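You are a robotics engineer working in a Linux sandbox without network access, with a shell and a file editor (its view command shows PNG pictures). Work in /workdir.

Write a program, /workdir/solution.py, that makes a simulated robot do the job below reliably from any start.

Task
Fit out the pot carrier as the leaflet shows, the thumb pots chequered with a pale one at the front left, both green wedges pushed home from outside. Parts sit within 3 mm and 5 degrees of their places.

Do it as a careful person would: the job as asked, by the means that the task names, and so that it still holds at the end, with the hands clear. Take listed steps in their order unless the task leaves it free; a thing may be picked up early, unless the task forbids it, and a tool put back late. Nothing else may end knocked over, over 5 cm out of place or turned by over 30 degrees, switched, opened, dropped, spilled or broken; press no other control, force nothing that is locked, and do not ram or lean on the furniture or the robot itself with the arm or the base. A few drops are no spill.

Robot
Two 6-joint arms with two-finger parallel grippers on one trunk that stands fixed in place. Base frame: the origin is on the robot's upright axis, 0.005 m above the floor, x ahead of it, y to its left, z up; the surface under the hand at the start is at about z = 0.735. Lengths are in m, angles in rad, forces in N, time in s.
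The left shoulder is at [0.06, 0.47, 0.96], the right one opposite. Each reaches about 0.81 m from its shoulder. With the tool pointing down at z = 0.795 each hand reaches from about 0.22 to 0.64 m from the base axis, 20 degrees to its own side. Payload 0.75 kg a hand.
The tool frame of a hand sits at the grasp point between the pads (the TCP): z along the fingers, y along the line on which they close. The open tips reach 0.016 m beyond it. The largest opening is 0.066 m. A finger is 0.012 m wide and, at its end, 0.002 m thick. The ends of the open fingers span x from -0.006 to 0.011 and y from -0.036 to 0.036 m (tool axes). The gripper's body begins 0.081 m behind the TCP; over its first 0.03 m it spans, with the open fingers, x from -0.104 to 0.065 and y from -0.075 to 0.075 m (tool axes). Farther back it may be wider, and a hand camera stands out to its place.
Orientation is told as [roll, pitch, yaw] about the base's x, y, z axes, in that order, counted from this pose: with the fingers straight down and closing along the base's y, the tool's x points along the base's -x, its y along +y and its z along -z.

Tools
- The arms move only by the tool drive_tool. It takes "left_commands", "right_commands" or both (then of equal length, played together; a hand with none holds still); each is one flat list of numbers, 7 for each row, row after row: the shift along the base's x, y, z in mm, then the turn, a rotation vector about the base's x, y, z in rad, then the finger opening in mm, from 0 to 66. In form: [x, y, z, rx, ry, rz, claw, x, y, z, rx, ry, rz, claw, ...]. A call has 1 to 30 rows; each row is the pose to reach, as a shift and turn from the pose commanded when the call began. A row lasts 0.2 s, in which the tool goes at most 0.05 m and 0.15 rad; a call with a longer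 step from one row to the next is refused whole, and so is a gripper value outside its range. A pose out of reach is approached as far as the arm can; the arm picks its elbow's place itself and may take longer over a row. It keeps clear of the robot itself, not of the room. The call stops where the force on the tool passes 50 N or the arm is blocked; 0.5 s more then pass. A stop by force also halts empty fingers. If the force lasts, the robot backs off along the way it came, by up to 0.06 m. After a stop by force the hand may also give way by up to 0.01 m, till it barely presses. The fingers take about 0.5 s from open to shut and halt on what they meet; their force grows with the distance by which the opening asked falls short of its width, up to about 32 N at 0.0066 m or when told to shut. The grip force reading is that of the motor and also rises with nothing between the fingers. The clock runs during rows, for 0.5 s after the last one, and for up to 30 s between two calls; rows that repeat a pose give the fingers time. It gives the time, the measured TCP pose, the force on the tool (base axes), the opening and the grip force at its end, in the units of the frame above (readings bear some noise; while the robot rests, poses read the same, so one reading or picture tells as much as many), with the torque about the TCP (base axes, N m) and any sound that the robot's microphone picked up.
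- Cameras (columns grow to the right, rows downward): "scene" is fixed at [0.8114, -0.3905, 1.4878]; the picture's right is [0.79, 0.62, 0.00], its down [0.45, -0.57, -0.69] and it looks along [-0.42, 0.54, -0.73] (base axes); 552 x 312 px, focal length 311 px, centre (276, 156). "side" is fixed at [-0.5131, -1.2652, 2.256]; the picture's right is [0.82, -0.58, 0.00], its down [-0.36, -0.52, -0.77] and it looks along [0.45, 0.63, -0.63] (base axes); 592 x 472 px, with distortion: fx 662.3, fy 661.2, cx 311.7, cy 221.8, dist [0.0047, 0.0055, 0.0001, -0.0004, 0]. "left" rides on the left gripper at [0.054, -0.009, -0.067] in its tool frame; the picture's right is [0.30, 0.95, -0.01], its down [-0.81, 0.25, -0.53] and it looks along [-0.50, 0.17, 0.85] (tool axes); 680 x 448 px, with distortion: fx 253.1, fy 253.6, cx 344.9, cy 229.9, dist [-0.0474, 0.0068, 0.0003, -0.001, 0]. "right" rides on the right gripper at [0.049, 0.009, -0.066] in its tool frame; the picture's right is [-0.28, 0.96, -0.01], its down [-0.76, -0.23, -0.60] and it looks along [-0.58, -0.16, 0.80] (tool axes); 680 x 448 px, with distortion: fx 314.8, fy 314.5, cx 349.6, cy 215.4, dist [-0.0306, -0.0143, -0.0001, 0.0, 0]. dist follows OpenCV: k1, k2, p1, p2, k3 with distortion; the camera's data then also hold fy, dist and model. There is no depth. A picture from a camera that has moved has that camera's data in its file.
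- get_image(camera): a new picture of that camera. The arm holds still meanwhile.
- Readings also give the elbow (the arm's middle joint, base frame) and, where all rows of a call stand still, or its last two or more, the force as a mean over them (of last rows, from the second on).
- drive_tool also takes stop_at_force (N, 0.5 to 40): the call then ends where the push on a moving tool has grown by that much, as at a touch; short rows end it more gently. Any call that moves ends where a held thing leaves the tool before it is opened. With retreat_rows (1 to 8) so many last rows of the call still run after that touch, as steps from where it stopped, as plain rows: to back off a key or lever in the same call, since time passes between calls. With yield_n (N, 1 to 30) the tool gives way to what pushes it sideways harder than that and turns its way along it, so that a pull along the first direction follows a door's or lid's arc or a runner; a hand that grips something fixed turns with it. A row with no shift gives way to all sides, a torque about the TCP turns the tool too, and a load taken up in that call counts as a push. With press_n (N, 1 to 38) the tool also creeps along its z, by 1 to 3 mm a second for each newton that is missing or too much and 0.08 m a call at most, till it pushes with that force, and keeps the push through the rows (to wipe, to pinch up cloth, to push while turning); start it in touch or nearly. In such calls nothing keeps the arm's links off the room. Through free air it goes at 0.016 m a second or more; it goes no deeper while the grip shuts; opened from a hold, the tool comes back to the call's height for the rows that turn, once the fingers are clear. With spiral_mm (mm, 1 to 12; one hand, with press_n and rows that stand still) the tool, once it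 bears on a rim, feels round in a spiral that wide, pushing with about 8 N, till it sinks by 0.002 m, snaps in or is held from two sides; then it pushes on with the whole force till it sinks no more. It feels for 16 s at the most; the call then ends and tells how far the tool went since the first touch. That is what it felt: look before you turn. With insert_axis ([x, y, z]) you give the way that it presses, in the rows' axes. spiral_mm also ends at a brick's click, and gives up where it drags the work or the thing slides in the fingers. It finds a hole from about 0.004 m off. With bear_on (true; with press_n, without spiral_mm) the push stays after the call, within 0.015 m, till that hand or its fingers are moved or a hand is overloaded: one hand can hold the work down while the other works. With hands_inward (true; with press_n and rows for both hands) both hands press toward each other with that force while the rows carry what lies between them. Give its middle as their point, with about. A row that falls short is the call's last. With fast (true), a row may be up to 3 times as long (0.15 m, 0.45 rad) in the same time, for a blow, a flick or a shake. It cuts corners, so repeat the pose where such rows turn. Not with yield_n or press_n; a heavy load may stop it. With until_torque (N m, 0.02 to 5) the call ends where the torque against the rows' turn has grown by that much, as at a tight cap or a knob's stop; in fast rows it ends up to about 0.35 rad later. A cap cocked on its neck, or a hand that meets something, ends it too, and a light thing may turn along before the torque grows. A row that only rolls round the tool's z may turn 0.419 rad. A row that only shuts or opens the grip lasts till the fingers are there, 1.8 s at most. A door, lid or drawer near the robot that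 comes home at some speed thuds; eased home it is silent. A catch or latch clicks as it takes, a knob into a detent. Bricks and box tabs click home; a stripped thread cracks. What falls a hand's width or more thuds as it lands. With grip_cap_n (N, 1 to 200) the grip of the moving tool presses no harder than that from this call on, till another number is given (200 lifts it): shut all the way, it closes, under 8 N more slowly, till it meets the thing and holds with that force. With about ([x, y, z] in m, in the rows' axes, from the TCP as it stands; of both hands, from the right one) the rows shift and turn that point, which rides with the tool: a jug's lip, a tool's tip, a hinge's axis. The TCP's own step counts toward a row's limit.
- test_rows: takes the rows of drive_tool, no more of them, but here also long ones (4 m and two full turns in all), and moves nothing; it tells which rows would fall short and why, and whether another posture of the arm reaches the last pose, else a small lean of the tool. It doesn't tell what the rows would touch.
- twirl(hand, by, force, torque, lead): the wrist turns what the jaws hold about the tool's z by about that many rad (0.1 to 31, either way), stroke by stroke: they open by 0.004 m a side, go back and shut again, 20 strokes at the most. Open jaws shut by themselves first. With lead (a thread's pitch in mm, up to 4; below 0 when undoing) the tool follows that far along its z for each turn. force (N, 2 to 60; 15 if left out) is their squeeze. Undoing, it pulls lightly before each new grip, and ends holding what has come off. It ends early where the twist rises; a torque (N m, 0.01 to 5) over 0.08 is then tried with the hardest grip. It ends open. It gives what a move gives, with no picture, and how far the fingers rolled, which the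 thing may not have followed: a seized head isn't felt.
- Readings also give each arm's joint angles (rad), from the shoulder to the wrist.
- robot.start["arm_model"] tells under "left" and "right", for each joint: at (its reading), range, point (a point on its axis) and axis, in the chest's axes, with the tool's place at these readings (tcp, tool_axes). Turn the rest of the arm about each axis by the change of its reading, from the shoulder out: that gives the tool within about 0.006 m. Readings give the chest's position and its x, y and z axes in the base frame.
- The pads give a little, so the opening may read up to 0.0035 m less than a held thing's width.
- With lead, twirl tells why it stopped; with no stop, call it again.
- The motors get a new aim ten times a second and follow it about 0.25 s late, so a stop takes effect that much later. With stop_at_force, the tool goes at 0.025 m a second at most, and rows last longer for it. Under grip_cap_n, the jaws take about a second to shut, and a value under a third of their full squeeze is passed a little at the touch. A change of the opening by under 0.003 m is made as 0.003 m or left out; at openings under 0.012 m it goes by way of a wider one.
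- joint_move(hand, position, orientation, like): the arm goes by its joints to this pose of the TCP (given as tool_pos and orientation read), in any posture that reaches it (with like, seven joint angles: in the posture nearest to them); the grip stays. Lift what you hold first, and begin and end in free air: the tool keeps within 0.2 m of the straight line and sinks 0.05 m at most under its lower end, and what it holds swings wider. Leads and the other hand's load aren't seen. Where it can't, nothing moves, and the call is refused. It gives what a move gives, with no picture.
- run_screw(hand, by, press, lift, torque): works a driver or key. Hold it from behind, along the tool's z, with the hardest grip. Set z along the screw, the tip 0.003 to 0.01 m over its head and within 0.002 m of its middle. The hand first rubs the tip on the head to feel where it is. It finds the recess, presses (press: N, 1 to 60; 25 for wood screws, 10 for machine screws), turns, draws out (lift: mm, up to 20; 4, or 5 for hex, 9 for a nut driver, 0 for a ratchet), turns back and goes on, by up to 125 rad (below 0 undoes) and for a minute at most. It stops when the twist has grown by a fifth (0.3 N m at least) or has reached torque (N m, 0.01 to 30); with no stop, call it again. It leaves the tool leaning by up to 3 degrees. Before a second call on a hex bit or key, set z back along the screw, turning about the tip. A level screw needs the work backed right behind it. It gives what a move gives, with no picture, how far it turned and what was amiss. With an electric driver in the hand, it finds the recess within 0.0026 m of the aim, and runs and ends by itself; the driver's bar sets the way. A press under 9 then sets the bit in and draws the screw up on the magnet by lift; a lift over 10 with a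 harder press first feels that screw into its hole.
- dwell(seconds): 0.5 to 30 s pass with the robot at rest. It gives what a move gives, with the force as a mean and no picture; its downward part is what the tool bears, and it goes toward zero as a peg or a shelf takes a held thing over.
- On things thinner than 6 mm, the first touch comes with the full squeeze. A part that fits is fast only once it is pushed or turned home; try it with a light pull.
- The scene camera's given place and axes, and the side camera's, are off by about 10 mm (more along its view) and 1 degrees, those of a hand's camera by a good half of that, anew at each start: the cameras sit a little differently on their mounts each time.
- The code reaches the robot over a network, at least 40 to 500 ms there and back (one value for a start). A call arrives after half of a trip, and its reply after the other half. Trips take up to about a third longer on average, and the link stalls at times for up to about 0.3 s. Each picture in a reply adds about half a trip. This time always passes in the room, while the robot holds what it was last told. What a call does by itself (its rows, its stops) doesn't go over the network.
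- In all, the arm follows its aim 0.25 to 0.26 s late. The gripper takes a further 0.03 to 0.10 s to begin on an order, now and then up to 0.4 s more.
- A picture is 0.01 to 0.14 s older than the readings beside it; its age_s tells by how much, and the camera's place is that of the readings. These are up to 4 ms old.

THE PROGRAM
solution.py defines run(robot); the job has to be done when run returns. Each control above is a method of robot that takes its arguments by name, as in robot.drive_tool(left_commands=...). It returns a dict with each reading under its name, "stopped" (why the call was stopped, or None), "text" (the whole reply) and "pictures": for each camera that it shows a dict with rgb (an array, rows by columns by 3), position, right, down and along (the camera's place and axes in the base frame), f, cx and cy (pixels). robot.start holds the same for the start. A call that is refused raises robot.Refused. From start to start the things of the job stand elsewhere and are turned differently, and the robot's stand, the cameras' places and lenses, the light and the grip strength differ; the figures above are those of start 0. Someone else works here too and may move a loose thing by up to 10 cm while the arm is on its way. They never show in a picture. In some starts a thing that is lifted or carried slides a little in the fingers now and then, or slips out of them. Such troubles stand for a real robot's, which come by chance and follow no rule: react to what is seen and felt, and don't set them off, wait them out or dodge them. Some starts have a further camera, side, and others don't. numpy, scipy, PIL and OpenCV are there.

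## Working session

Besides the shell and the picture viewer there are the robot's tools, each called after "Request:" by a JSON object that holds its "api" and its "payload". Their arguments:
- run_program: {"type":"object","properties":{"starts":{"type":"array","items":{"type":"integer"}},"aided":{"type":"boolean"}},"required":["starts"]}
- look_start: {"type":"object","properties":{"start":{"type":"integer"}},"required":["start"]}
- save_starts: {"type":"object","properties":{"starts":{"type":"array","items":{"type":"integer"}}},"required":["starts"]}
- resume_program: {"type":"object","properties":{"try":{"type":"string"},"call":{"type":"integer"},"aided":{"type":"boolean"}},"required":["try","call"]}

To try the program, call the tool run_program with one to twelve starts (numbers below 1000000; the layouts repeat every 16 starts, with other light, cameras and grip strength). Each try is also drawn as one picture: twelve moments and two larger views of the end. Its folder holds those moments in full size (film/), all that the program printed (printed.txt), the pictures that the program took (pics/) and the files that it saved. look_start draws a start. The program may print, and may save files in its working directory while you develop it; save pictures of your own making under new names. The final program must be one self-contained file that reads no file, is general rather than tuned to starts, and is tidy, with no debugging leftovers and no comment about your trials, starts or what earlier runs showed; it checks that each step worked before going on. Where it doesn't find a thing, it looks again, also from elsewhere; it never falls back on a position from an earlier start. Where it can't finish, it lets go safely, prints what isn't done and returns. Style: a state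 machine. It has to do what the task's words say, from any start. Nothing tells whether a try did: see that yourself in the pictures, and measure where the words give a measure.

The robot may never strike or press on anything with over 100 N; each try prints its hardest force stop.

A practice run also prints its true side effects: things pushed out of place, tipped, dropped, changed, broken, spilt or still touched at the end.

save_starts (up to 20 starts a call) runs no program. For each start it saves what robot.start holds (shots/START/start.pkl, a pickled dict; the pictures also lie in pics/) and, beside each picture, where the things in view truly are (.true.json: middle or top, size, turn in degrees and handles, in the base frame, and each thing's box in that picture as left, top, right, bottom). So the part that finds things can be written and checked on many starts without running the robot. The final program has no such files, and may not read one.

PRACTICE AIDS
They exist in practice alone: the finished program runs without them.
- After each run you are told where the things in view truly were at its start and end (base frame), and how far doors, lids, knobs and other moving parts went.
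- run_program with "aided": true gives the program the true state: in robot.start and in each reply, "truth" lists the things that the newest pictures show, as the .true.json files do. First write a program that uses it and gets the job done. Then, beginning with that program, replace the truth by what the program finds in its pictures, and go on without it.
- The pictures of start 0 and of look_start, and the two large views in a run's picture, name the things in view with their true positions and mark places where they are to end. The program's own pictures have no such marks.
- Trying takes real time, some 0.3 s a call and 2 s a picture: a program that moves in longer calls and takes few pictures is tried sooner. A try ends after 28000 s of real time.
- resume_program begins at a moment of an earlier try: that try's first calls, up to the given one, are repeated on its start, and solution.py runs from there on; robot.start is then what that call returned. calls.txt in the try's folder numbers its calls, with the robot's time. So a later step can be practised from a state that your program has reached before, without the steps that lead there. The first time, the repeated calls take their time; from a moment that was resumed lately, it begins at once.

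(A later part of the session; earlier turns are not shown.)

View /workdir/v/left.png

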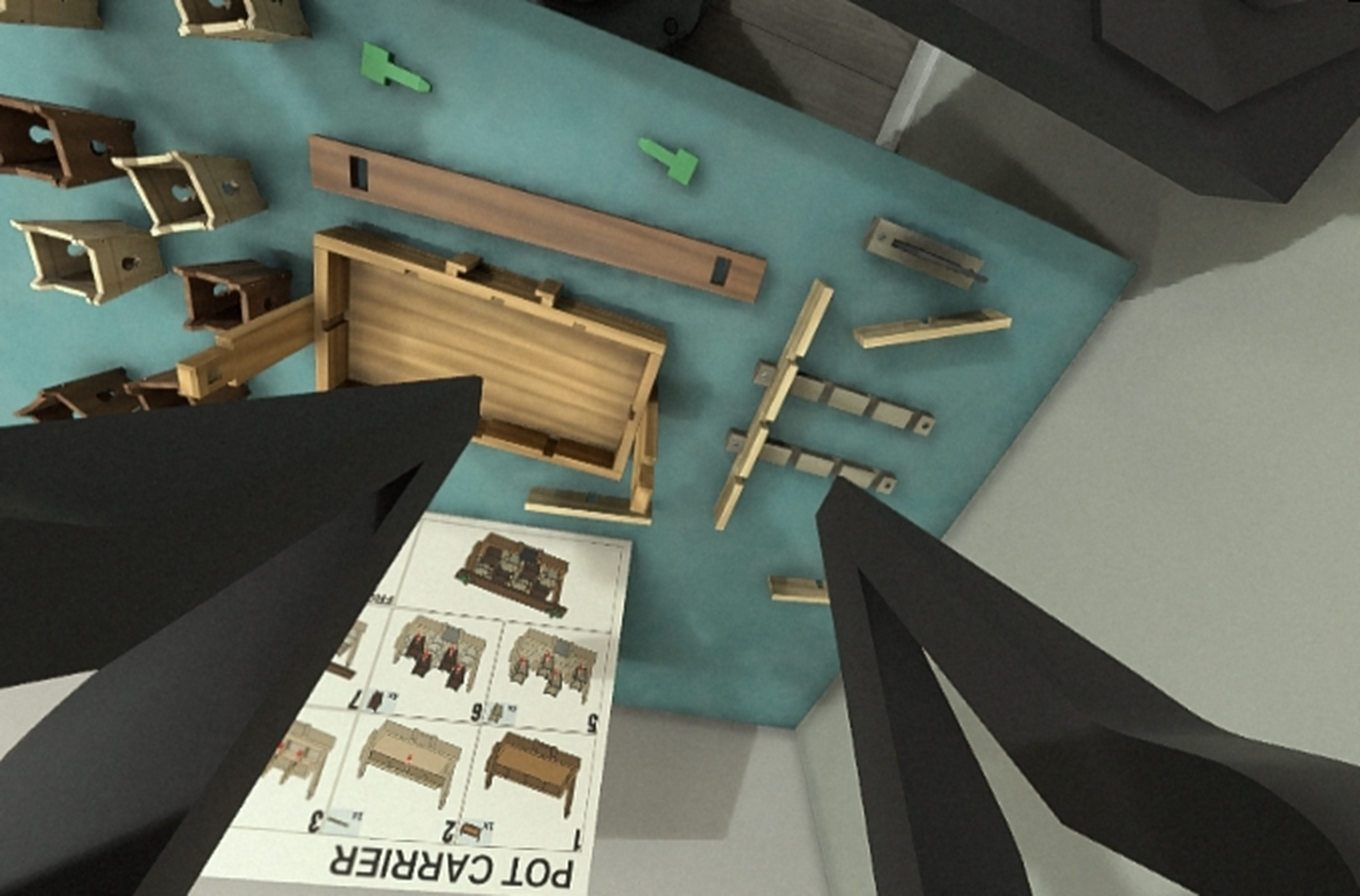

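```bash
cd /workdir; python3 -c "
from PIL import Image
for k in range(2):
  W=Image.new('RGB',(680*3,448*3))
  for i in range(8):
    s=k*8+i
    im=Image.open(f'shots/{s}/pics/000_left.png'); W.paste(im,(680*(i%3),448*(i//3)))
  W.save(f'v/m{k}.png')
"; grep -v 'thumb' dev/alltruth.txt | sed -n '46,200p' | cut -c1-100
```

```text
--- 5 ['scene', 'right', 'left', 'side'] [0.398, 0.2079, 0.9959] [0.2697, -0.1022, 1.0849] [('scene'
   black sign [0.355, 0.418, 0.778] [0.06, 0.004, 0.056] -96.0 0 [0.75, 0.806] 
   carrier handle [0.403, 0.132, 0.752] [0.336, 0.034, 0.012] -95.0 0 [0.746, 0.758] 
   locking wedge [0.319, 0.183, 0.75] [0.043, 0.02, 0.009] -106.0 0 [0.746, 0.755] 
   long divider [0.512, 0.335, 0.765] [0.246, 0.008, 0.03] -6.0 0 [0.75, 0.78] 
   pot carrier [0.515, 0.149, 0.824] [0.279, 0.144, 0.156] -98.0 0 [0.746, 0.902] 
   short divider [0.546, 0.512, 0.761] [0.123, 0.008, 0.03] 166.0 0 [0.746, 0.776] 
   short divider [0.609, 0.156, 0.761] [0.123, 0.008, 0.03] -98.0 0 [0.746, 0.776] 
   short divider [0.698, 0.359, 0.761] [0.123, 0.008, 0.03] -115.0 0 [0.746, 0.776] 
--- 6 ['scene', 'right', 'left', 'side'] [0.3466, 0.2342, 1.0915] [0.28, -0.0674, 1.0437] [('scene',
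   black sign [0.352, 0.421, 0.776] [0.057, 0.004, 0.053] -90.0 0 [0.749, 0.802] 
   carrier handle [0.402, 0.157, 0.751] [0.321, 0.032, 0.011] -98.0 0 [0.745, 0.757] 
   locking wedge [0.33, 0.149, 0.749] [0.041, 0.019, 0.009] -118.0 0 [0.745, 0.754] 
   long divider [0.517, 0.353, 0.764] [0.236, 0.008, 0.029] 0.0 0 [0.749, 0.778] 
   pot carrier [0.563, 0.171, 0.82] [0.266, 0.138, 0.149] -71.0 0 [0.745, 0.895] 
   short divider [0.517, 0.398, 0.764] [0.117, 0.008, 0.029] 0.0 0 [0.749, 0.778] 
   short divider [0.517, 0.443, 0.764] [0.117, 0.008, 0.029] 0.0 0 [0.749, 0.778] 
   short divider [0.663, 0.475, 0.76] [0.117, 0.008, 0.029] 110.0 0 [0.745, 0.774] 
--- 7 ['scene', 'right', 'left', 'side'] [0.406, 0.3351, 0.9952] [0.2871, -0.0271, 1.0454] [('scene'
   black sign [0.33, 0.449, 0.775] [0.056, 0.004, 0.052] -94.0 0 [0.749, 0.801] 
   carrier handle [0.381, 0.173, 0.751] [0.311, 0.031, 0.011] -93.0 0 [0.746, 0.757] 
   locking wedge [0.323, 0.165, 0.75] [0.04, 0.019, 0.008] -93.0 0 [0.746, 0.754] 
   long divider [0.49, 0.371, 0.764] [0.228, 0.007, 0.028] -4.0 0 [0.75, 0.777] 
   pot carrier [0.48, 0.163, 0.818] [0.258, 0.134, 0.145] -91.0 0 [0.746, 0.89] 
   short divider [0.357, 0.508, 0.76] [0.114, 0.007, 0.028] -72.0 0 [0.746, 0.773] 
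   short divider [0.411, 0.469, 0.76] [0.114, 0.007, 0.028] 93.0 0 [0.746, 0.773] 
   short divider [0.61, 0.336, 0.76] [0.114, 0.007, 0.028] 15.0 0 [0.746, 0.773] 
--- 8 ['scene', 'right', 'left', 'side'] [0.4004, 0.2917, 1.0255] [0.3476, -0.0525, 0.9661] [('scene
   black sign [0.275, 0.447, 0.773] [0.058, 0.004, 0.054] -91.0 0 [0.746, 0.801] 
   carrier handle [0.364, 0.185, 0.748] [0.327, 0.033, 0.012] -104.0 0 [0.742, 0.754] 
   locking wedge [0.303, 0.294, 0.747] [0.042, 0.019, 0.009] 153.0 0 [0.742, 0.751] 
   long divider [0.439, 0.376, 0.761] [0.24, 0.008, 0.029] -1.0 0 [0.746, 0.775] 
   pot carrier [0.469, 0.159, 0.818] [0.272, 0.141, 0.152] -103.0 0 [0.742, 0.894] 
   short divider [0.297, 0.511, 0.757] [0.12, 0.008, 0.029] -79.0 0 [0.742, 0.771] 
   short divider [0.559, 0.459, 0.757] [0.12, 0.008, 0.029] 91.0 0 [0.742, 0.771] 
   short divider [0.581, 0.536, 0.757] [0.12, 0.008, 0.029] 153.0 0 [0.742, 0.771] 
--- 9 ['scene', 'right', 'left', 'side'] [0.4055, 0.3093, 1.0356] [0.3392, -0.0963, 1.0362] [('scene
   black sign [0.346, 0.428, 0.772] [0.056, 0.004, 0.052] -95.0 0 [0.746, 0.798] 
   carrier handle [0.405, 0.149, 0.748] [0.311, 0.032, 0.011] 88.0 0 [0.742, 0.753] 
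   locking wedge [0.347, 0.279, 0.746] [0.04, 0.019, 0.008] 111.0 0 [0.742, 0.75] 
   long divider [0.646, 0.45, 0.756] [0.229, 0.007, 0.028] 76.0 0 [0.742, 0.77] 
   pot carrier [0.506, 0.103, 0.815] [0.259, 0.134, 0.145] -89.0 0 [0.742, 0.887] 
   short divider [0.442, 0.471, 0.756] [0.114, 0.007, 0.028] -112.0 0 [0.742, 0.77] 
   short divider [0.524, 0.422, 0.756] [0.114, 0.007, 0.028] 94.0 0 [0.742, 0.77] 
   short divider [0.612, 0.252, 0.756] [0.114, 0.007, 0.028] -77.0 0 [0.742, 0.77] 
--- 10 ['scene', 'right', 'left', 'side'] [0.3888, 0.2379, 1.0094] [0.2823, -0.0564, 1.0485] [('scen
   black sign [0.258, 0.428, 0.78] [0.059, 0.004, 0.055] -88.0 0 [0.753, 0.808] 
   carrier handle [0.323, 0.158, 0.755] [0.332, 0.034, 0.012] -86.0 0 [0.749, 0.761] 
   locking wedge [0.264, 0.176, 0.753] [0.042, 0.02, 0.009] -121.0 0 [0.749, 0.758] 
   long divider [0.425, 0.365, 0.768] [0.244, 0.008, 0.03] 2.0 0 [0.753, 0.782] 
   pot carrier [0.489, 0.146, 0.826] [0.276, 0.143, 0.155] -85.0 0 [0.749, 0.903] 
   short divider [0.29, 0.562, 0.764] [0.121, 0.008, 0.03] 34.0 0 [0.749, 0.778] 
   short divider [0.429, 0.487, 0.764] [0.121, 0.008, 0.03] -81.0 0 [0.749, 0.778] 
   short divider [0.539, 0.304, 0.764] [0.121, 0.008, 0.03] 175.0 0 [0.749, 0.778] 
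--- 11 ['scene', 'right', 'left', 'side'] [0.3449, 0.331, 1.0497] [0.3525, 0.0017, 0.9725] [('scene'
   black sign [0.245, 0.502, 0.781] [0.06, 0.004, 0.056] -84.0 0 [0.753, 0.809] 
   carrier handle [0.352, 0.249, 0.755] [0.336, 0.034, 0.012] -87.0 0 [0.749, 0.761] 
   locking wedge [0.288, 0.216, 0.754] [0.043, 0.02, 0.009] -165.0 0 [0.749, 0.758] 
   long divider [0.416, 0.452, 0.768] [0.247, 0.008, 0.03] 6.0 0 [0.753, 0.783] 
   pot carrier [0.474, 0.259, 0.828] [0.279, 0.144, 0.156] -79.0 0 [0.749, 0.906] 
   short divider [0.336, 0.616, 0.764] [0.123, 0.008, 0.03] -4.0 0 [0.749, 0.779] 
   short divider [0.411, 0.497, 0.768] [0.123, 0.008, 0.03] 6.0 0 [0.753, 0.783] 
   short divider [0.578, 0.322, 0.764] [0.123, 0.008, 0.03] 104.0 0 [0.749, 0.779] 
--- 12 ['scene', 'right', 'left', 'side'] [0.446, 0.2996, 1.0229] [0.3511, -0.0258, 0.9729] [('scene
   black sign [0.266, 0.482, 0.781] [0.06, 0.004, 0.056] -92.0 0 [0.753, 0.809] 
   carrier handle [0.325, 0.219, 0.755] [0.334, 0.034, 0.012] -93.0 0 [0.749, 0.761] 
   locking wedge [0.251, 0.282, 0.754] [0.043, 0.02, 0.009] 68.0 0 [0.749, 0.758] 
   long divider [0.429, 0.41, 0.768] [0.245, 0.008, 0.03] -2.0 0 [0.754, 0.783] 
   pot carrier [0.451, 0.201, 0.827] [0.277, 0.144, 0.155] -80.0 0 [0.75, 0.905] 
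   short divider [0.32, 0.605, 0.764] [0.122, 0.008, 0.03] 155.0 0 [0.75, 0.779] 
   short divider [0.433, 0.545, 0.768] [0.122, 0.008, 0.03] -2.0 0 [0.754, 0.783] 
   short divider [0.548, 0.467, 0.764] [0.122, 0.008, 0.03] 138.0 0 [0.75, 0.779] 
--- 13 ['scene', 'right', 'left', 'side'] [0.3492, 0.2282, 1.0351] [0.3491, -0.0409, 0.9692] [('scen
   black sign [0.273, 0.483, 0.777] [0.058, 0.004, 0.055] -94.0 0 [0.75, 0.805] 
   carrier handle [0.328, 0.212, 0.752] [0.327, 0.033, 0.012] -93.0 0 [0.746, 0.758] 
   locking wedge [0.269, 0.219, 0.751] [0.042, 0.019, 0.009] -120.0 0 [0.746, 0.755] 
   long divider [0.44, 0.575, 0.761] [0.241, 0.008, 0.029] 8.0 0 [0.746, 0.776] 
   pot carrier [0.442, 0.177, 0.823] [0.272, 0.141, 0.152] -90.0 0 [0.746, 0.899] 
   short divider [0.287, 0.319, 0.761] [0.12, 0.008, 0.029] -98.0 0 [0.746, 0.776] 
   short divider [0.443, 0.538, 0.765] [0.12, 0.008, 0.029] -4.0 0 [0.75, 0.78] 
   short divider [0.577, 0.341, 0.761] [0.12, 0.008, 0.029] 107.0 0 [0.746, 0.776] 
--- 14 ['scene', 'right', 'left', 'side'] [0.3236, 0.3017, 1.0588] [0.3499, -0.04, 1.0072] [('scene'
   black sign [0.266, 0.493, 0.774] [0.058, 0.004, 0.055] -86.0 0 [0.747, 0.802] 
   carrier handle [0.359, 0.227, 0.749] [0.327, 0.033, 0.012] -86.0 0 [0.743, 0.755] 
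   locking wedge [0.293, 0.253, 0.748] [0.042, 0.019, 0.009] -154.0 0 [0.743, 0.752] 
   long divider [0.435, 0.436, 0.762] [0.241, 0.008, 0.029] 4.0 0 [0.747, 0.777] 
   pot carrier [0.506, 0.183, 0.82] [0.272, 0.141, 0.152] -80.0 0 [0.743, 0.896] 
   short divider [0.374, 0.597, 0.758] [0.12, 0.008, 0.029] -126.0 0 [0.743, 0.773] 
   short divider [0.574, 0.571, 0.758] [0.12, 0.008, 0.029] 64.0 0 [0.743, 0.773] 
   short divider [0.575, 0.44, 0.758] [0.12, 0.008, 0.029] 88.0 0 [0.743, 0.773] 
--- 15 ['scene', 'right', 'left', 'side'] [0.3157, 0.159, 1.0608] [0.338, -0.1003, 1.0196] [('scene'
   black sign [0.305, 0.464, 0.773] [0.056, 0.004, 0.052] -96.0 0 [0.747, 0.799] 
   carrier handle [0.338, 0.17, 0.749] [0.312, 0.032, 0.011] -94.0 0 [0.743, 0.754] 
   locking wedge [0.299, 0.19, 0.747] [0.04, 0.019, 0.008] -74.0 0 [0.743, 0.751] 
   long divider [0.574, 0.419, 0.757] [0.229, 0.007, 0.028] -110.0 0 [0.743, 0.771] 
   pot carrier [0.452, 0.135, 0.816] [0.259, 0.134, 0.145] -94.0 0 [0.743, 0.888] 
   short divider [0.266, 0.255, 0.757] [0.114, 0.007, 0.028] -100.0 0 [0.743, 0.771] 
   short divider [0.352, 0.571, 0.757] [0.114, 0.007, 0.028] 128.0 0 [0.743, 0.771] 
   short divider [0.566, 0.122, 0.757] [0.114, 0.007, 0.028] -93.0 0 [0.743, 0.771] 
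```

View /workdir/v/m0.png

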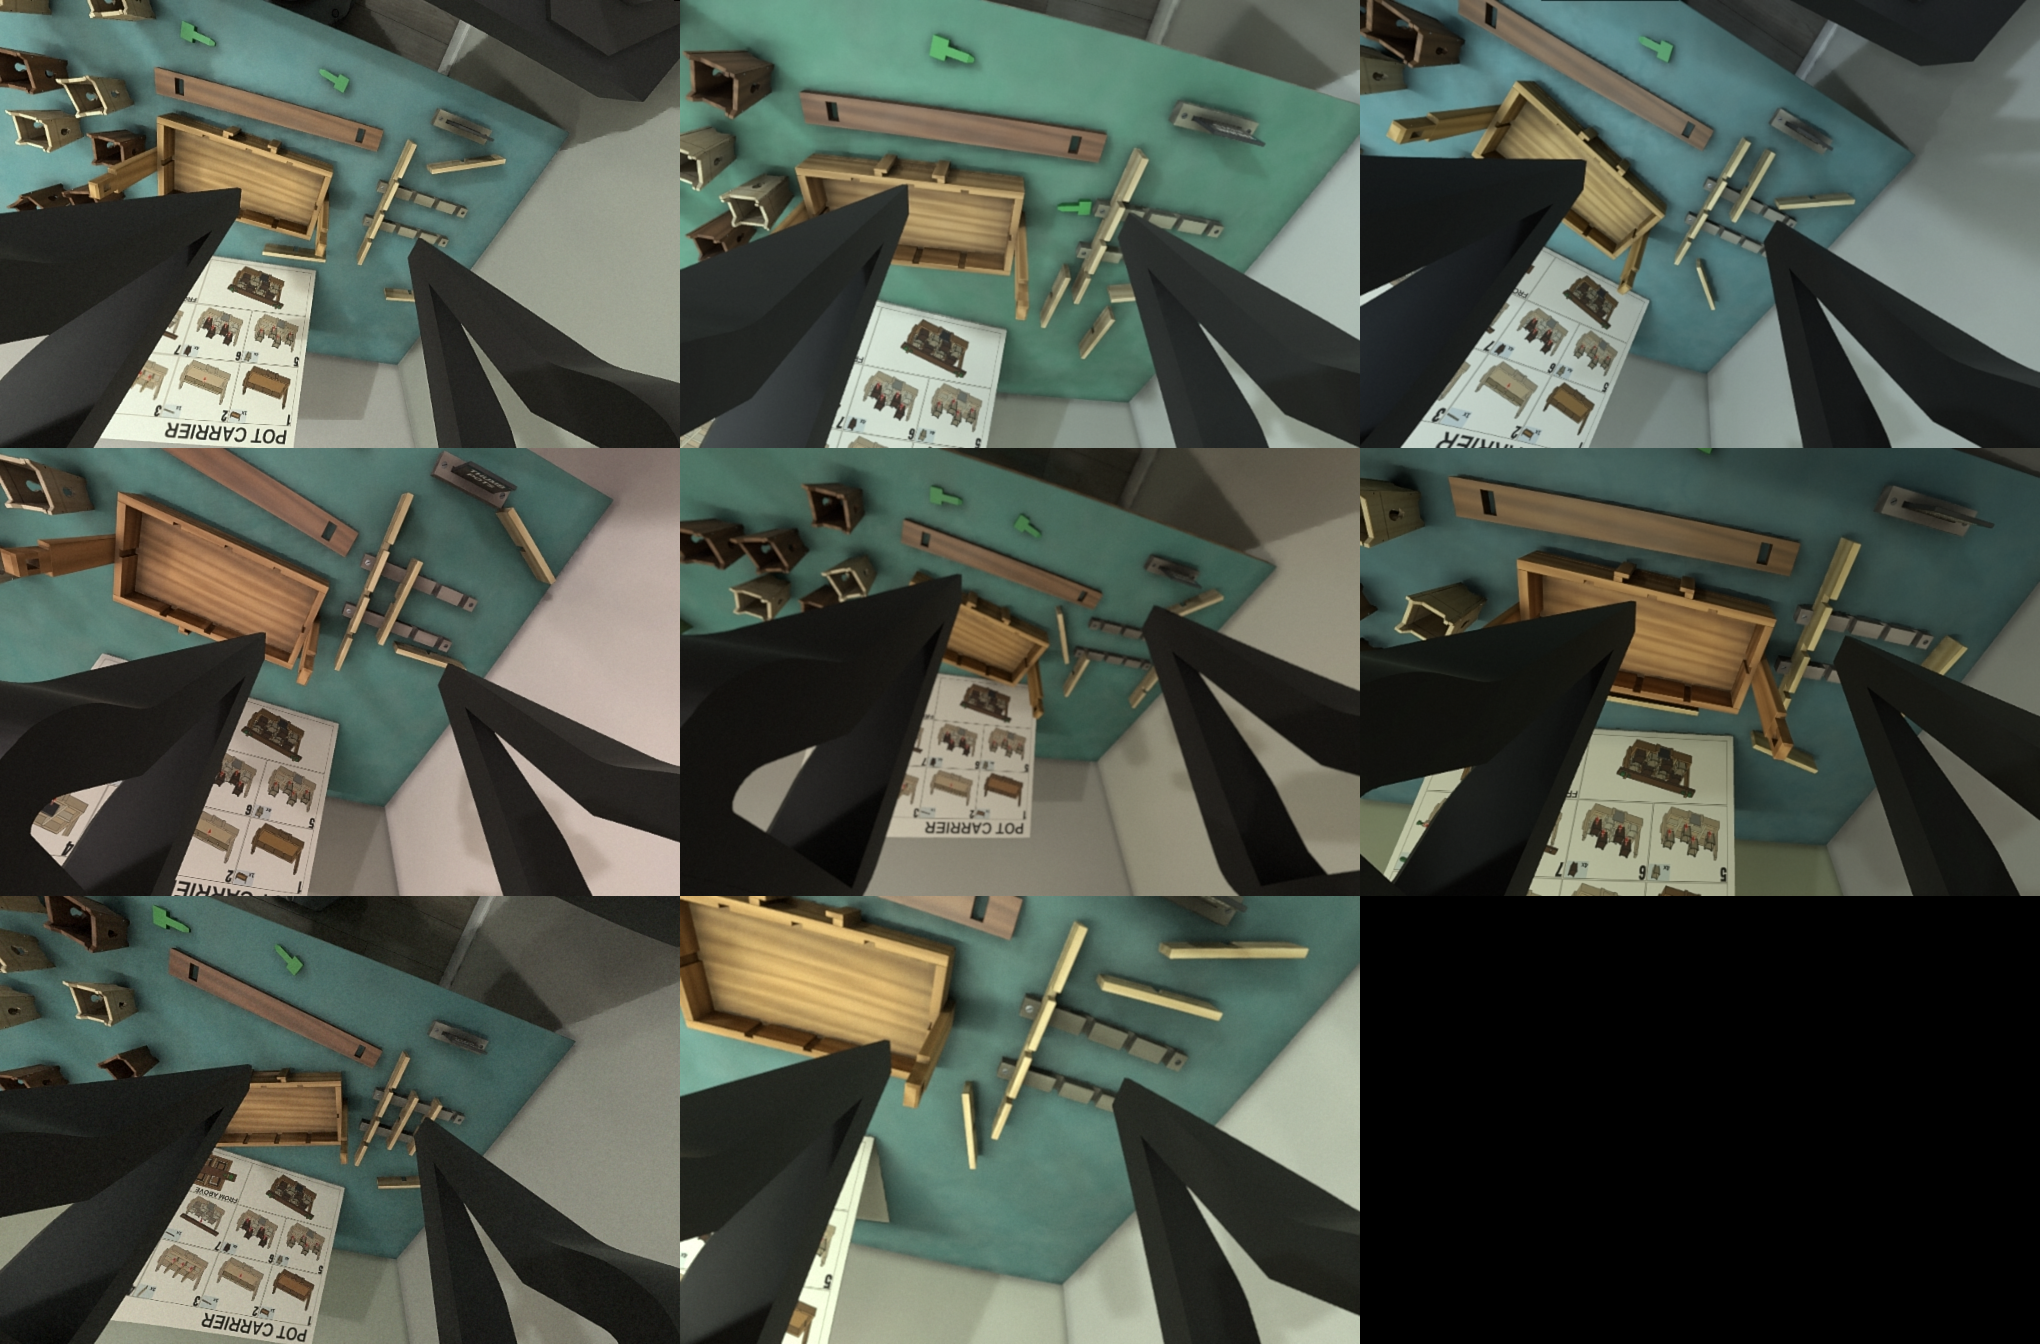

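View /workdir/v/m1.png

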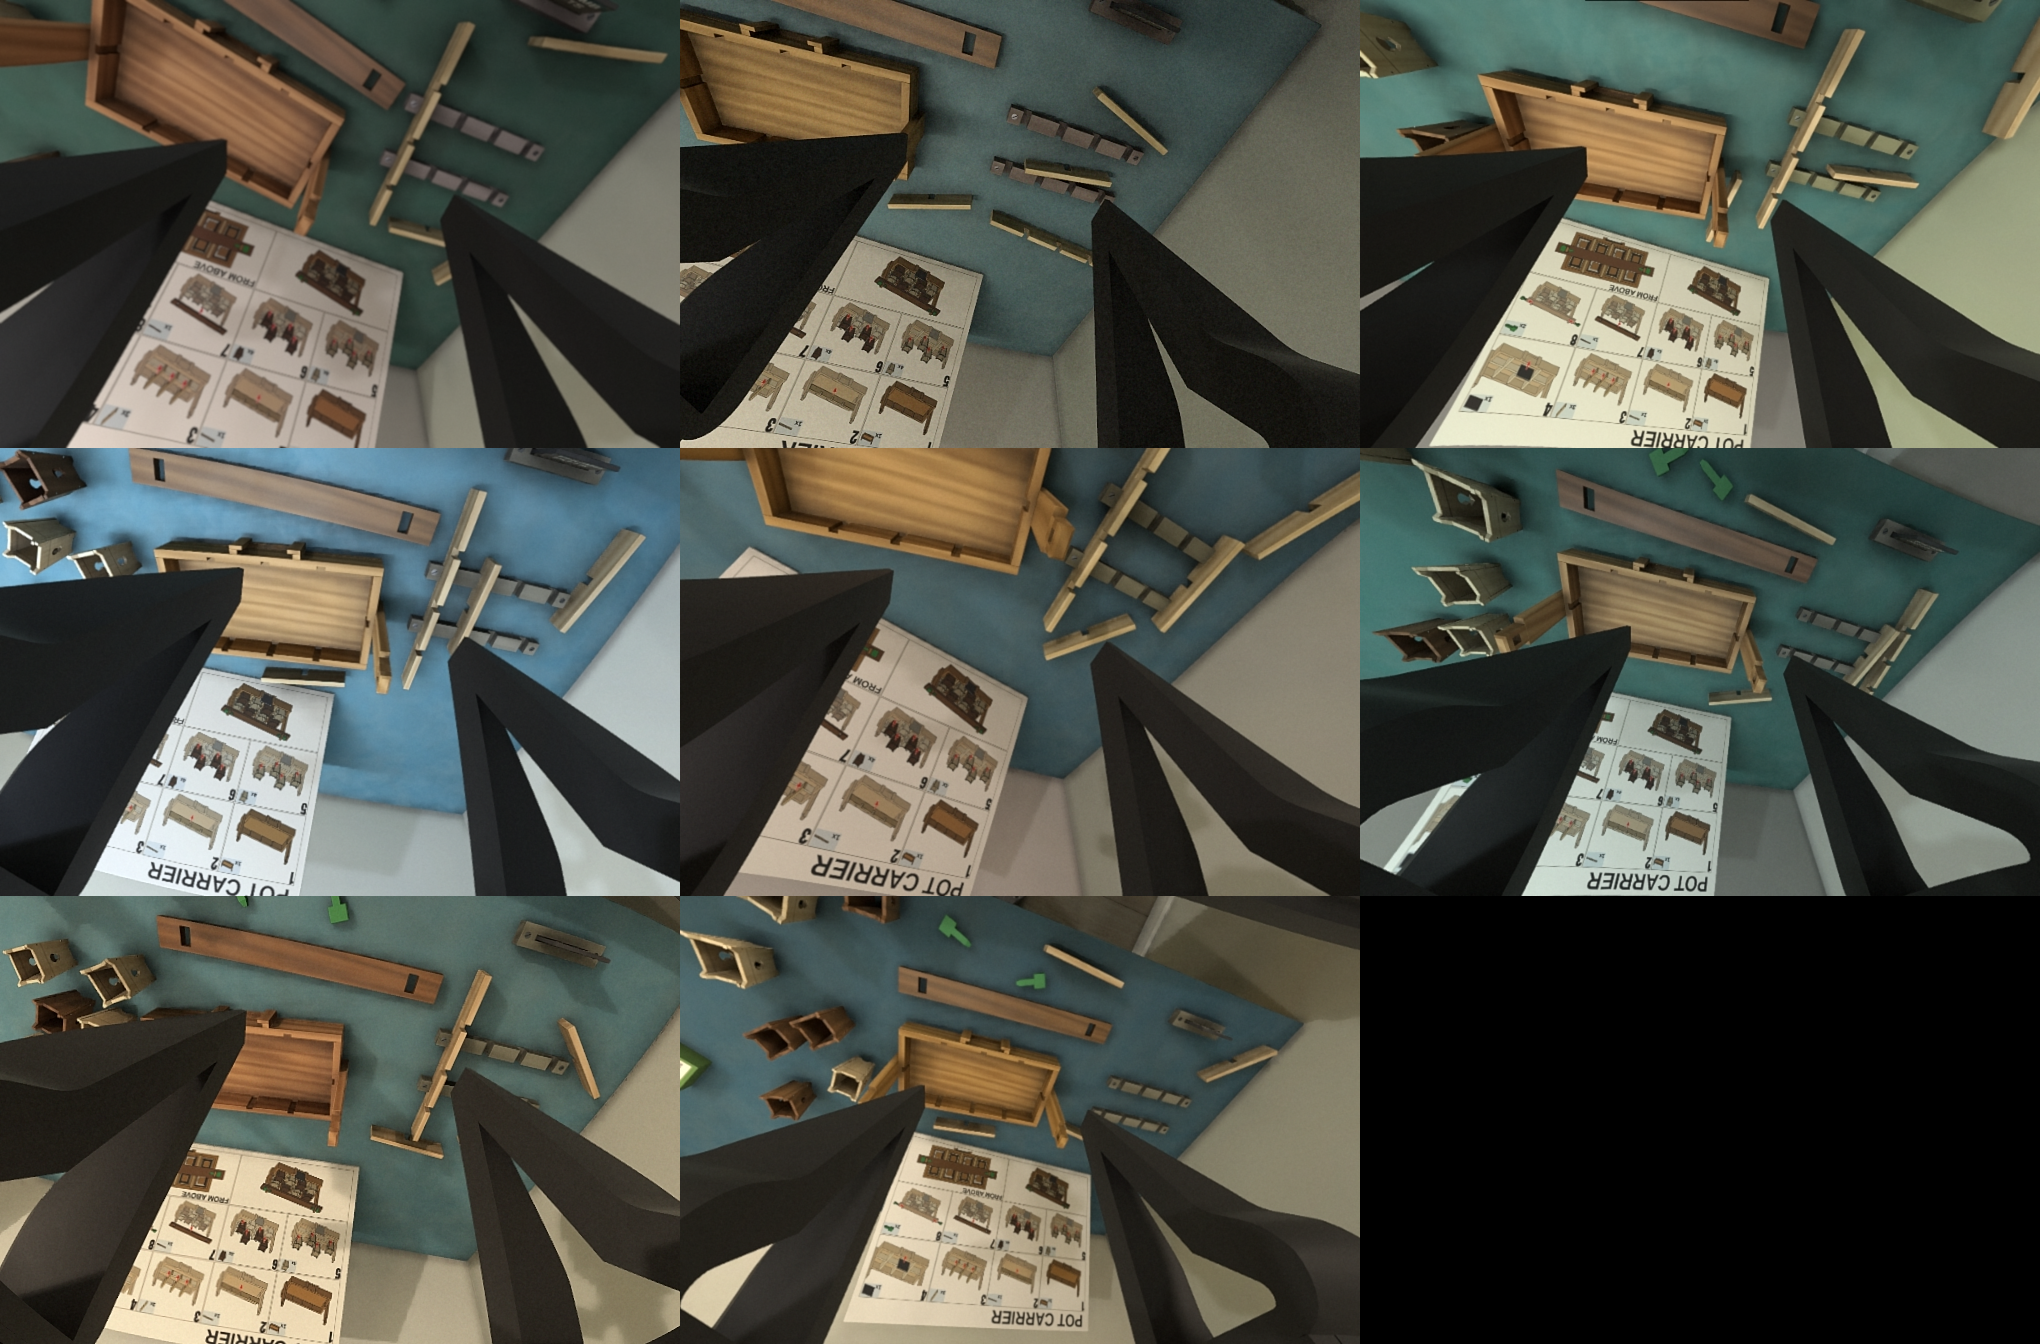

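```bash
cd /workdir; cat > dev/base0.py <<'E'
import numpy as np, pickle, time
from scipy.spatial.transform import Rotation as Rot
R0=np.diag([-1.,1,-1])
def ori2R(o): return Rot.from_euler('xyz',o).as_matrix()@R0
class Arm:
    def __init__(s,robot,hand):
        s.robot=robot;s.hand=hand;s.last=robot.start
        s.p=np.array(robot.start[hand+'_tool_pos']);s.R=ori2R(robot.start[hand+'_orientation']);s.claw=66
    def meas(s):
        return np.array(s.last[s.hand+'_tool_pos']),ori2R(s.last[s.hand+'_orientation'])
    def go(s,p,o=None,claw=None,step=0.04,hold=0,**kw):
        p=np.array(p,float);R=s.R if o is None else (ori2R(o) if len(np.ravel(o))==3 else o)
        if claw is not None: s.claw=claw
        d=p-s.p;rv=Rot.from_matrix(R@s.R.T).as_rotvec()
        n=int(max(1,np.ceil(np.linalg.norm(d)/step),np.ceil(np.linalg.norm(rv)/0.13)))
        rows=[]
        for i in list(range(1,n+1))+[n]*hold: rows+=list(d*1000*i/n)+list(rv*i/n)+[s.claw]
        t=time.time()
        r=s.robot.drive_tool(**{s.hand+'_commands':[float(x) for x in rows]},**kw)
        s.last=r;s.p=p;s.R=R
        mp,mR=s.meas()
        print(s.hand,'go',p.round(3),'err mm',((mp-p)*1000).round(1),'deg',np.degrees(Rot.from_matrix(mR@R.T).as_rotvec()).round(1),'F',r[s.hand+'_wrist_force'],r['stopped'],list(r['pictures']),'t',r['time'],'wall %.1f'%(time.time()-t))
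        return r
LOG=[]
def snap(robot,cam,tag=''):
    r=robot.get_image(camera=cam); r['tag']=tag; LOG.append(r); return r
def save():
    pickle.dump(LOG,open('log.pkl','wb'))
E
cat dev/base0.py > solution.py; cat >> solution.py <<'E'
def run(robot):
    L=Arm(robot,'left');R=Arm(robot,'right')
    print(dir(robot))
    r=R.go([0.3,-0.25,1.0],[0,0,0]); print(r['text']); print(r.keys())
    r=L.go([0.55,0.15,1.0],[0,-0.3,0]); r=snap(robot,'left'); print(r['text']); print(r.keys())
    for y in (0.25,0.12,0.0):
        for z,x in ((0.98,0.66),(0.90,0.62)):
            L.go([x,y,z],[0,-0.7,-0.2]); snap(robot,'left')
    L.go([0.45,0.15,1.0],[0,0,0]); snap(robot,'left')
    L.go([0.47,0.15,0.95],[0,0.3,0]); snap(robot,'left')
    L.go([0.47,0.15,0.85],[0,0.0,0]); snap(robot,'left')
    L.go([0.38,0.15,0.85],[0,-0.2,0]); snap(robot,'left')
    L.go([0.38,0.15,0.81],[0,-0.4,0]); snap(robot,'left')
    L.go([0.32,0.22,0.80],[0,0,0]); snap(robot,'left')
    L.go([0.30,0.40,0.88],[0,0,0]); snap(robot,'left')
    L.go([0.26,0.44,0.84],[0,-0.3,0]); snap(robot,'left')
    L.go([0.45,0.40,0.95],[0,0,0]); snap(robot,'left')
    save()
E
```

```text
(no output)
```

Request:
{"api": "run_program", "payload": {"starts": [0], "aided": true}}

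```text
start 0: the program ran to its end; ended at 28 s after 33 calls; force stops 0; side effects: none; picture: runs/002_start0/film.png
truly, at the start (base frame, m): pot carrier middle [0.472, 0.152, 0.812], turned -90.0 degrees; long divider middle [0.451, 0.384, 0.754], turned 1.0 degrees; black sign middle [0.284, 0.447, 0.766], turned -89.0 degrees; short divider middle [0.332, 0.482, 0.75], turned 118.0 degrees; short divider middle [0.634, 0.538, 0.75], turned -79.0 degrees; short divider middle [0.595, 0.262, 0.75], turned -81.0 degrees; pale thumb pot middle [0.291, -0.017, 0.769], turned -68.0 degrees; dark thumb pot middle [0.57, -0.071, 0.769], turned -164.0 degrees; dark thumb pot middle [0.403, -0.127, 0.769], turned -84.0 degrees; pale thumb pot middle [0.407, -0.048, 0.769], turned -67.0 degrees; pale thumb pot middle [0.475, -0.122, 0.769], turned -89.0 degrees; dark thumb pot middle [0.474, -0.028, 0.769], turned -89.0 degrees; dark thumb pot middle [0.61, -0.156, 0.769], turned -42.0 degrees; pale thumb pot middle [0.318, -0.135, 0.769], turned 77.0 degrees; carrier handle middle [0.359, 0.172, 0.741], turned -86.0 degrees; locking wedge middle [0.291, 0.239, 0.739], turned -98.0 degrees
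truly, at the end (base frame, m): pot carrier middle [0.471, 0.153, 0.812], turned -90.0 degrees; long divider middle [0.451, 0.384, 0.754], turned 1.0 degrees; black sign middle [0.284, 0.465, 0.777], turned -89.0 degrees; short divider middle [0.332, 0.482, 0.75], turned 118.0 degrees; short divider middle [0.634, 0.538, 0.75], turned -79.0 degrees; short divider middle [0.595, 0.262, 0.75], turned -81.0 degrees; pale thumb pot middle [0.291, -0.017, 0.769], turned -68.0 degrees; dark thumb pot middle [0.57, -0.071, 0.769], turned -164.0 degrees; dark thumb pot middle [0.403, -0.127, 0.769], turned -84.0 degrees; pale thumb pot middle [0.407, -0.048, 0.769], turned -67.0 degrees; pale thumb pot middle [0.475, -0.122, 0.769], turned -89.0 degrees; dark thumb pot middle [0.474, -0.028, 0.769], turned -89.0 degrees; dark thumb pot middle [0.61, -0.156, 0.769], turned -42.0 degrees; pale thumb pot middle [0.318, -0.135, 0.769], turned 77.0 degrees; carrier handle middle [0.309, 0.227, 0.741], turned -85.0 degrees; locking wedge middle [0.282, 0.242, 0.739], turned -78.0 degrees
.269, -3.665]
chest position: [0.0002, -0.0001, 0.9598]
chest axes: [[1.0, 0.0, 0.0], [0.0, 1.0, 0.0], [0.0, 0.0, 1.0]]
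dict_keys(['stopped', 'text', 'time', 'left_tool_pos', 'left_orientation', 'left_wrist_force', 'left_ft_torque', 'left_finger_gap', 'left_finger_force', 'left_joint angles', 'left_elbow', 'right_tool_pos', 'right_orientation', 'right_wrist_force', 'right_ft_torque', 'right_finger_gap', 'right_finger_force', 'right_joint angles', 'right_elbow', "right joints allow a turn about the tool's z of", 'chest position', 'chest axes', 'truth', 'pictures'])
left go [0.55 0.15 1.  ] err mm [-3.2  0.5 -5.5] deg [-0.1  0.6 -0.1] F [-6.0, 5.2, -2.1] None [] t 3.9 wall 1.0
taken
dict_keys(['stopped', 'text', 'taken', 'truth', 'pictures', 'tag'])
left go [0.66 0.25 0.98] err mm [ -0.3   4.7 -20.6] deg [0.5 1.8 0.1] F [7.8, -3.1, -1.1] None [] t 5.5 wall 0.7
left go [0.62 0.25 0.9 ] err mm [ -2.9   3.6 -18. ] deg [ 0.3  1.7 -0.1] F [6.9, -2.3, -1.9] None [] t 7.0 wall 0.6
left go [0.66 0.12 0.98] err mm [-2.8 -0.5 -7.8] deg [-0.   0.4 -0.5] F [-7.4, 6.1, -1.5] None [] t 8.9 wall 0.8
left go [0.62 0.12 0.9 ] err mm [ -2.7   2.2 -22.8] deg [ 0.9  1.8 -0.2] F [7.1, -5.7, -1.1] None [] t 10.3 wall 0.6
left go [0.66 0.   0.98] err mm [-23.9  63.4 -52.7] deg [ 0.4  0.6 -0.5] F [-5.0, 4.5, -0.6] None [] t 11.6 wall 0.5
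left go [0.62 0.   0.9 ] err mm [-25.5  67.6 -67.5] deg [ 1.1  1.6 -0.1] F [7.7, -7.3, -2.8] None [] t 13.1 wall 0.6
left go [0.45 0.15 1.  ] err mm [-18.8  63.2 -51.7] deg [ 0.2  0.1 -0.1] F [4.9, -3.0, -0.1] None [] t 15.3 wall 1.0
left go [0.47 0.15 0.95] err mm [-24.6  65.9 -43.8] deg [ 0.  -0.3  0.2] F [-5.5, 3.5, -0.6] None [] t 16.8 wall 0.6
left go [0.47 0.15 0.85] err mm [-27.   66.7 -50. ] deg [ 0.3  1.1 -0.1] F [4.6, -3.8, -2.4] None [] t 18.2 wall 0.6
left go [0.38 0.15 0.85] err mm [-25.4  67.8 -47.6] deg [0.6 0.9 0. ] F [3.0, -2.1, -2.3] None [] t 19.7 wall 0.6
left go [0.38 0.15 0.81] err mm [-22.3  65.4 -37.6] deg [-0.5 -0.3  0.5] F [-0.6, -1.8, 1.7] None [] t 20.9 wall 0.5
left go [0.32 0.22 0.8 ] err mm [-17.7  60.6 -36.4] deg [-1.  -1.6 -0.7] F [5.0, -3.0, 6.3] None [] t 22.7 wall 1.2
left go [0.3  0.4  0.88] err mm [-21.5  62.7 -40.6] deg [-0.7 -0.1  0.2] F [2.9, 0.0, -1.1] None [] t 24.6 wall 1.3
left go [0.26 0.44 0.84] err mm [-12.6  51.3 -27.7] deg [-0.7  4.8  0. ] F [2.9, -0.6, -1.5] None [] t 26.0 wall 0.9
left go [0.45 0.4  0.95] err mm [-16.   54.2 -31. ] deg [-0.5  4.7  0. ] F [-4.0, -0.3, -0.7] None [] t 28.1 wall 0.9
```

```bash
cd /workdir/runs/002_start0; ls . pics film; head -c 2500 printed.txt; cat calls.txt | cut -c1-220 | head -20
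```

```text
.:
calls.txt
film
film.png
log.pkl
pics
printed.txt
solution.py

film:
00_0s.png
01_6s.png
02_6s.png
03_12s.png
04_12s.png
05_17s.png
06_17s.png
07_23s.png
08_23s.png
09_28s.png
10_28s.png
11_28s.png

pics:
000_left.json
000_left.png
000_right.json
000_right.png
000_scene.json
000_scene.png
000_side.json
000_side.png
003_left.json
003_left.png
006_left.json
006_left.png
008_left.json
008_left.png
010_left.json
010_left.png
012_left.json
012_left.png
015_left.json
015_left.png
017_left.json
017_left.png
019_left.json
019_left.png
022_left.json
022_left.png
024_left.json
024_left.png
026_left.json
026_left.png
028_left.json
028_left.png
031_left.json
031_left.png
033_left.json
033_left.png
035_left.json
035_left.png
038_left.json
038_left.png
['Refused', '__class__', '__copy__', '__deepcopy__', '__delattr__', '__dict__', '__dir__', '__doc__', '__eq__', '__firstlineno__', '__format__', '__ge__', '__getattr__', '__getattribute__', '__getstate__', '__gt__', '__hash__', '__init__', '__init_subclass__', '__le__', '__lt__', '__module__', '__ne__', '__new__', '__reduce__', '__reduce_ex__', '__repr__', '__setattr__', '__sizeof__', '__static_attributes__', '__str__', '__subclasshook__', '__weakref__', '_answer', '_n', 'start']
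right go [ 0.3  -0.25  1.  ] err mm [2.6 3.6 2. ] deg [ 0.1 -0.  -0.1] F [2.8, 2.8, 0.4] None [] t 1.9 wall 0.9
time: 1.9
left_tool_pos: [0.334, 0.2504, 1.0867]
left_orientation: [0.007, 0.012, -0.004]
left_wrist_force: [0.6, 0.8, 0.1]
left_ft_torque: [0.01, -0.05, 0.01]
left_finger_gap: 0.0659
left_finger_force: 0.0
left_joint angles: [0.674, -0.016, 0.0, 1.501, 0.002, 1.67, 0.67]
left_elbow: [0.1031, 0.4361, 1.2612]
right_tool_pos: [0.3026, -0.2464, 1.002]
right_orientation: [0.002, 0.0, -0.002]
right_wrist_force: [2.8, 2.8, 0.4]
right_ft_torque: [0.09, -0.07, -0.02]
right_finger_gap: 0.0659
right_finger_force: 0.1
right_joint angles: [0.744, -0.079, 0.0, 1.857, 0.002, 1.361, 0.744]
right_elbow: [0.086, -0.4461, 1.2641]
right joints allow a turn about the tool's z of: [2.269, -3.665]
chest position: [0.0002, -0.0001, 0.9598]
chest axes: [[1.0, 0.0, 0.0], [0.0, 1.0, 0.0], [0.0, 0.0, 1.0]]
dict_keys(['stopped', 'text', 'time', 'left_tool_pos', 'left_orientation', 'left_wrist_force', 'left_ft_torque', 'left_finger_gap', 'left_finger_force', 'left_joint angles', 'left_elbow', 'right_tool_pos', 'right_orientation', 'right_wrist_force', 'right_ft_torque', 'right_finger_gap', 'right_finger_force', 'right_joint angles', 'right_elbow', "right joints allow a turn about the tool's z of", 'chest position', 'chest axes', 'truth', 'pictures'])
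left go [0.55 0.15 1.  ] err mm [-3.2  0.5 -5.5] deg [-0.1  0.6 -0.1] F [-6.0, 5.2, -2.1] None [] t 3.9 wall 1.0
taken
dict_keys(['stopped', 'text', 'taken', 'truth', 'pictures', 'tag'])
left go [0.66 0.25 0.98] err mm [ -0.3   4.7 -20.6] deg [0.5 1.8 0.1] F [7.8, -3.1, -1.1] None [] t 5.5 wall 0.7
left go [0.62 0.25 0.9 ] err mm [ -2.9   3.6 -18. ] deg [ 0.3  1.7 -0.1] F [6.9, -2.3, -1.9] None [] t 7.0 wall 0.6
left go [0.66 0.12 0.98] err mm [-2.8 -0.5 -7.8] deg [-0.   0.4 -0.5] F [-7.4, 6.1, -1.5] None [] t 8.9 wall 0.8
left go [0.62 0.12 0.9 ] err mm [ -2.7   2.2 -22.8] deg [ 0.9  1.8 -0.2] F [7.1, -5.7, -1.1] None [] t 10.3 wall 0.6
left go [0.66 01 1.9 s drive_tool
2 3.9 s drive_tool
3 4.0 s get_image
4 5.5 s drive_tool
5 5.7 s get_image
6 7.0 s drive_tool
7 7.1 s get_image
8 8.9 s drive_tool
9 9.0 s get_image
10 10.3 s drive_tool
11 10.5 s get_image
12 11.6 s drive_tool
13 11.7 s get_image
14 13.1 s drive_tool
15 13.2 s get_image
16 15.3 s drive_tool
17 15.4 s get_image
18 16.8 s drive_tool
19 16.9 s get_image
20 18.2 s drive_tool
```

```bash
cd /workdir; cat > dev/mont.py <<'E'
import sys
from PIL import Image, ImageDraw
# mont.py out cols scale rot files...
out,cols,sc,rot=sys.argv[1],int(sys.argv[2]),float(sys.argv[3]),int(sys.argv[4])
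fs=sys.argv[5:]
ims=[Image.open(f).convert('RGB').rotate(rot) for f in fs]
w,h=int(ims[0].width*sc),int(ims[0].height*sc)
W=Image.new('RGB',(w*cols,h*((len(ims)+cols-1)//cols)))
for i,im in enumerate(ims):
    im=im.resize((w,h),Image.LANCZOS); ImageDraw.Draw(im).text((3,3),fs[i].split('/')[-1],fill=(255,255,0))
    W.paste(im,(w*(i%cols),h*(i//cols)))
W.save(out)
E
P=runs/002_start0/pics; python3 dev/mont.py v/a.png 2 1.3 180 $P/003_left.png $P/010_left.png $P/012_left.png $P/017_left.png;  python3 dev/mont.py v/b.png 2 1.3 180 $P/019_left.png $P/022_left.png $P/026_left.png $P/028_left.png $P/033_left.png $P/038_left.png
```

```text
(no output)
```

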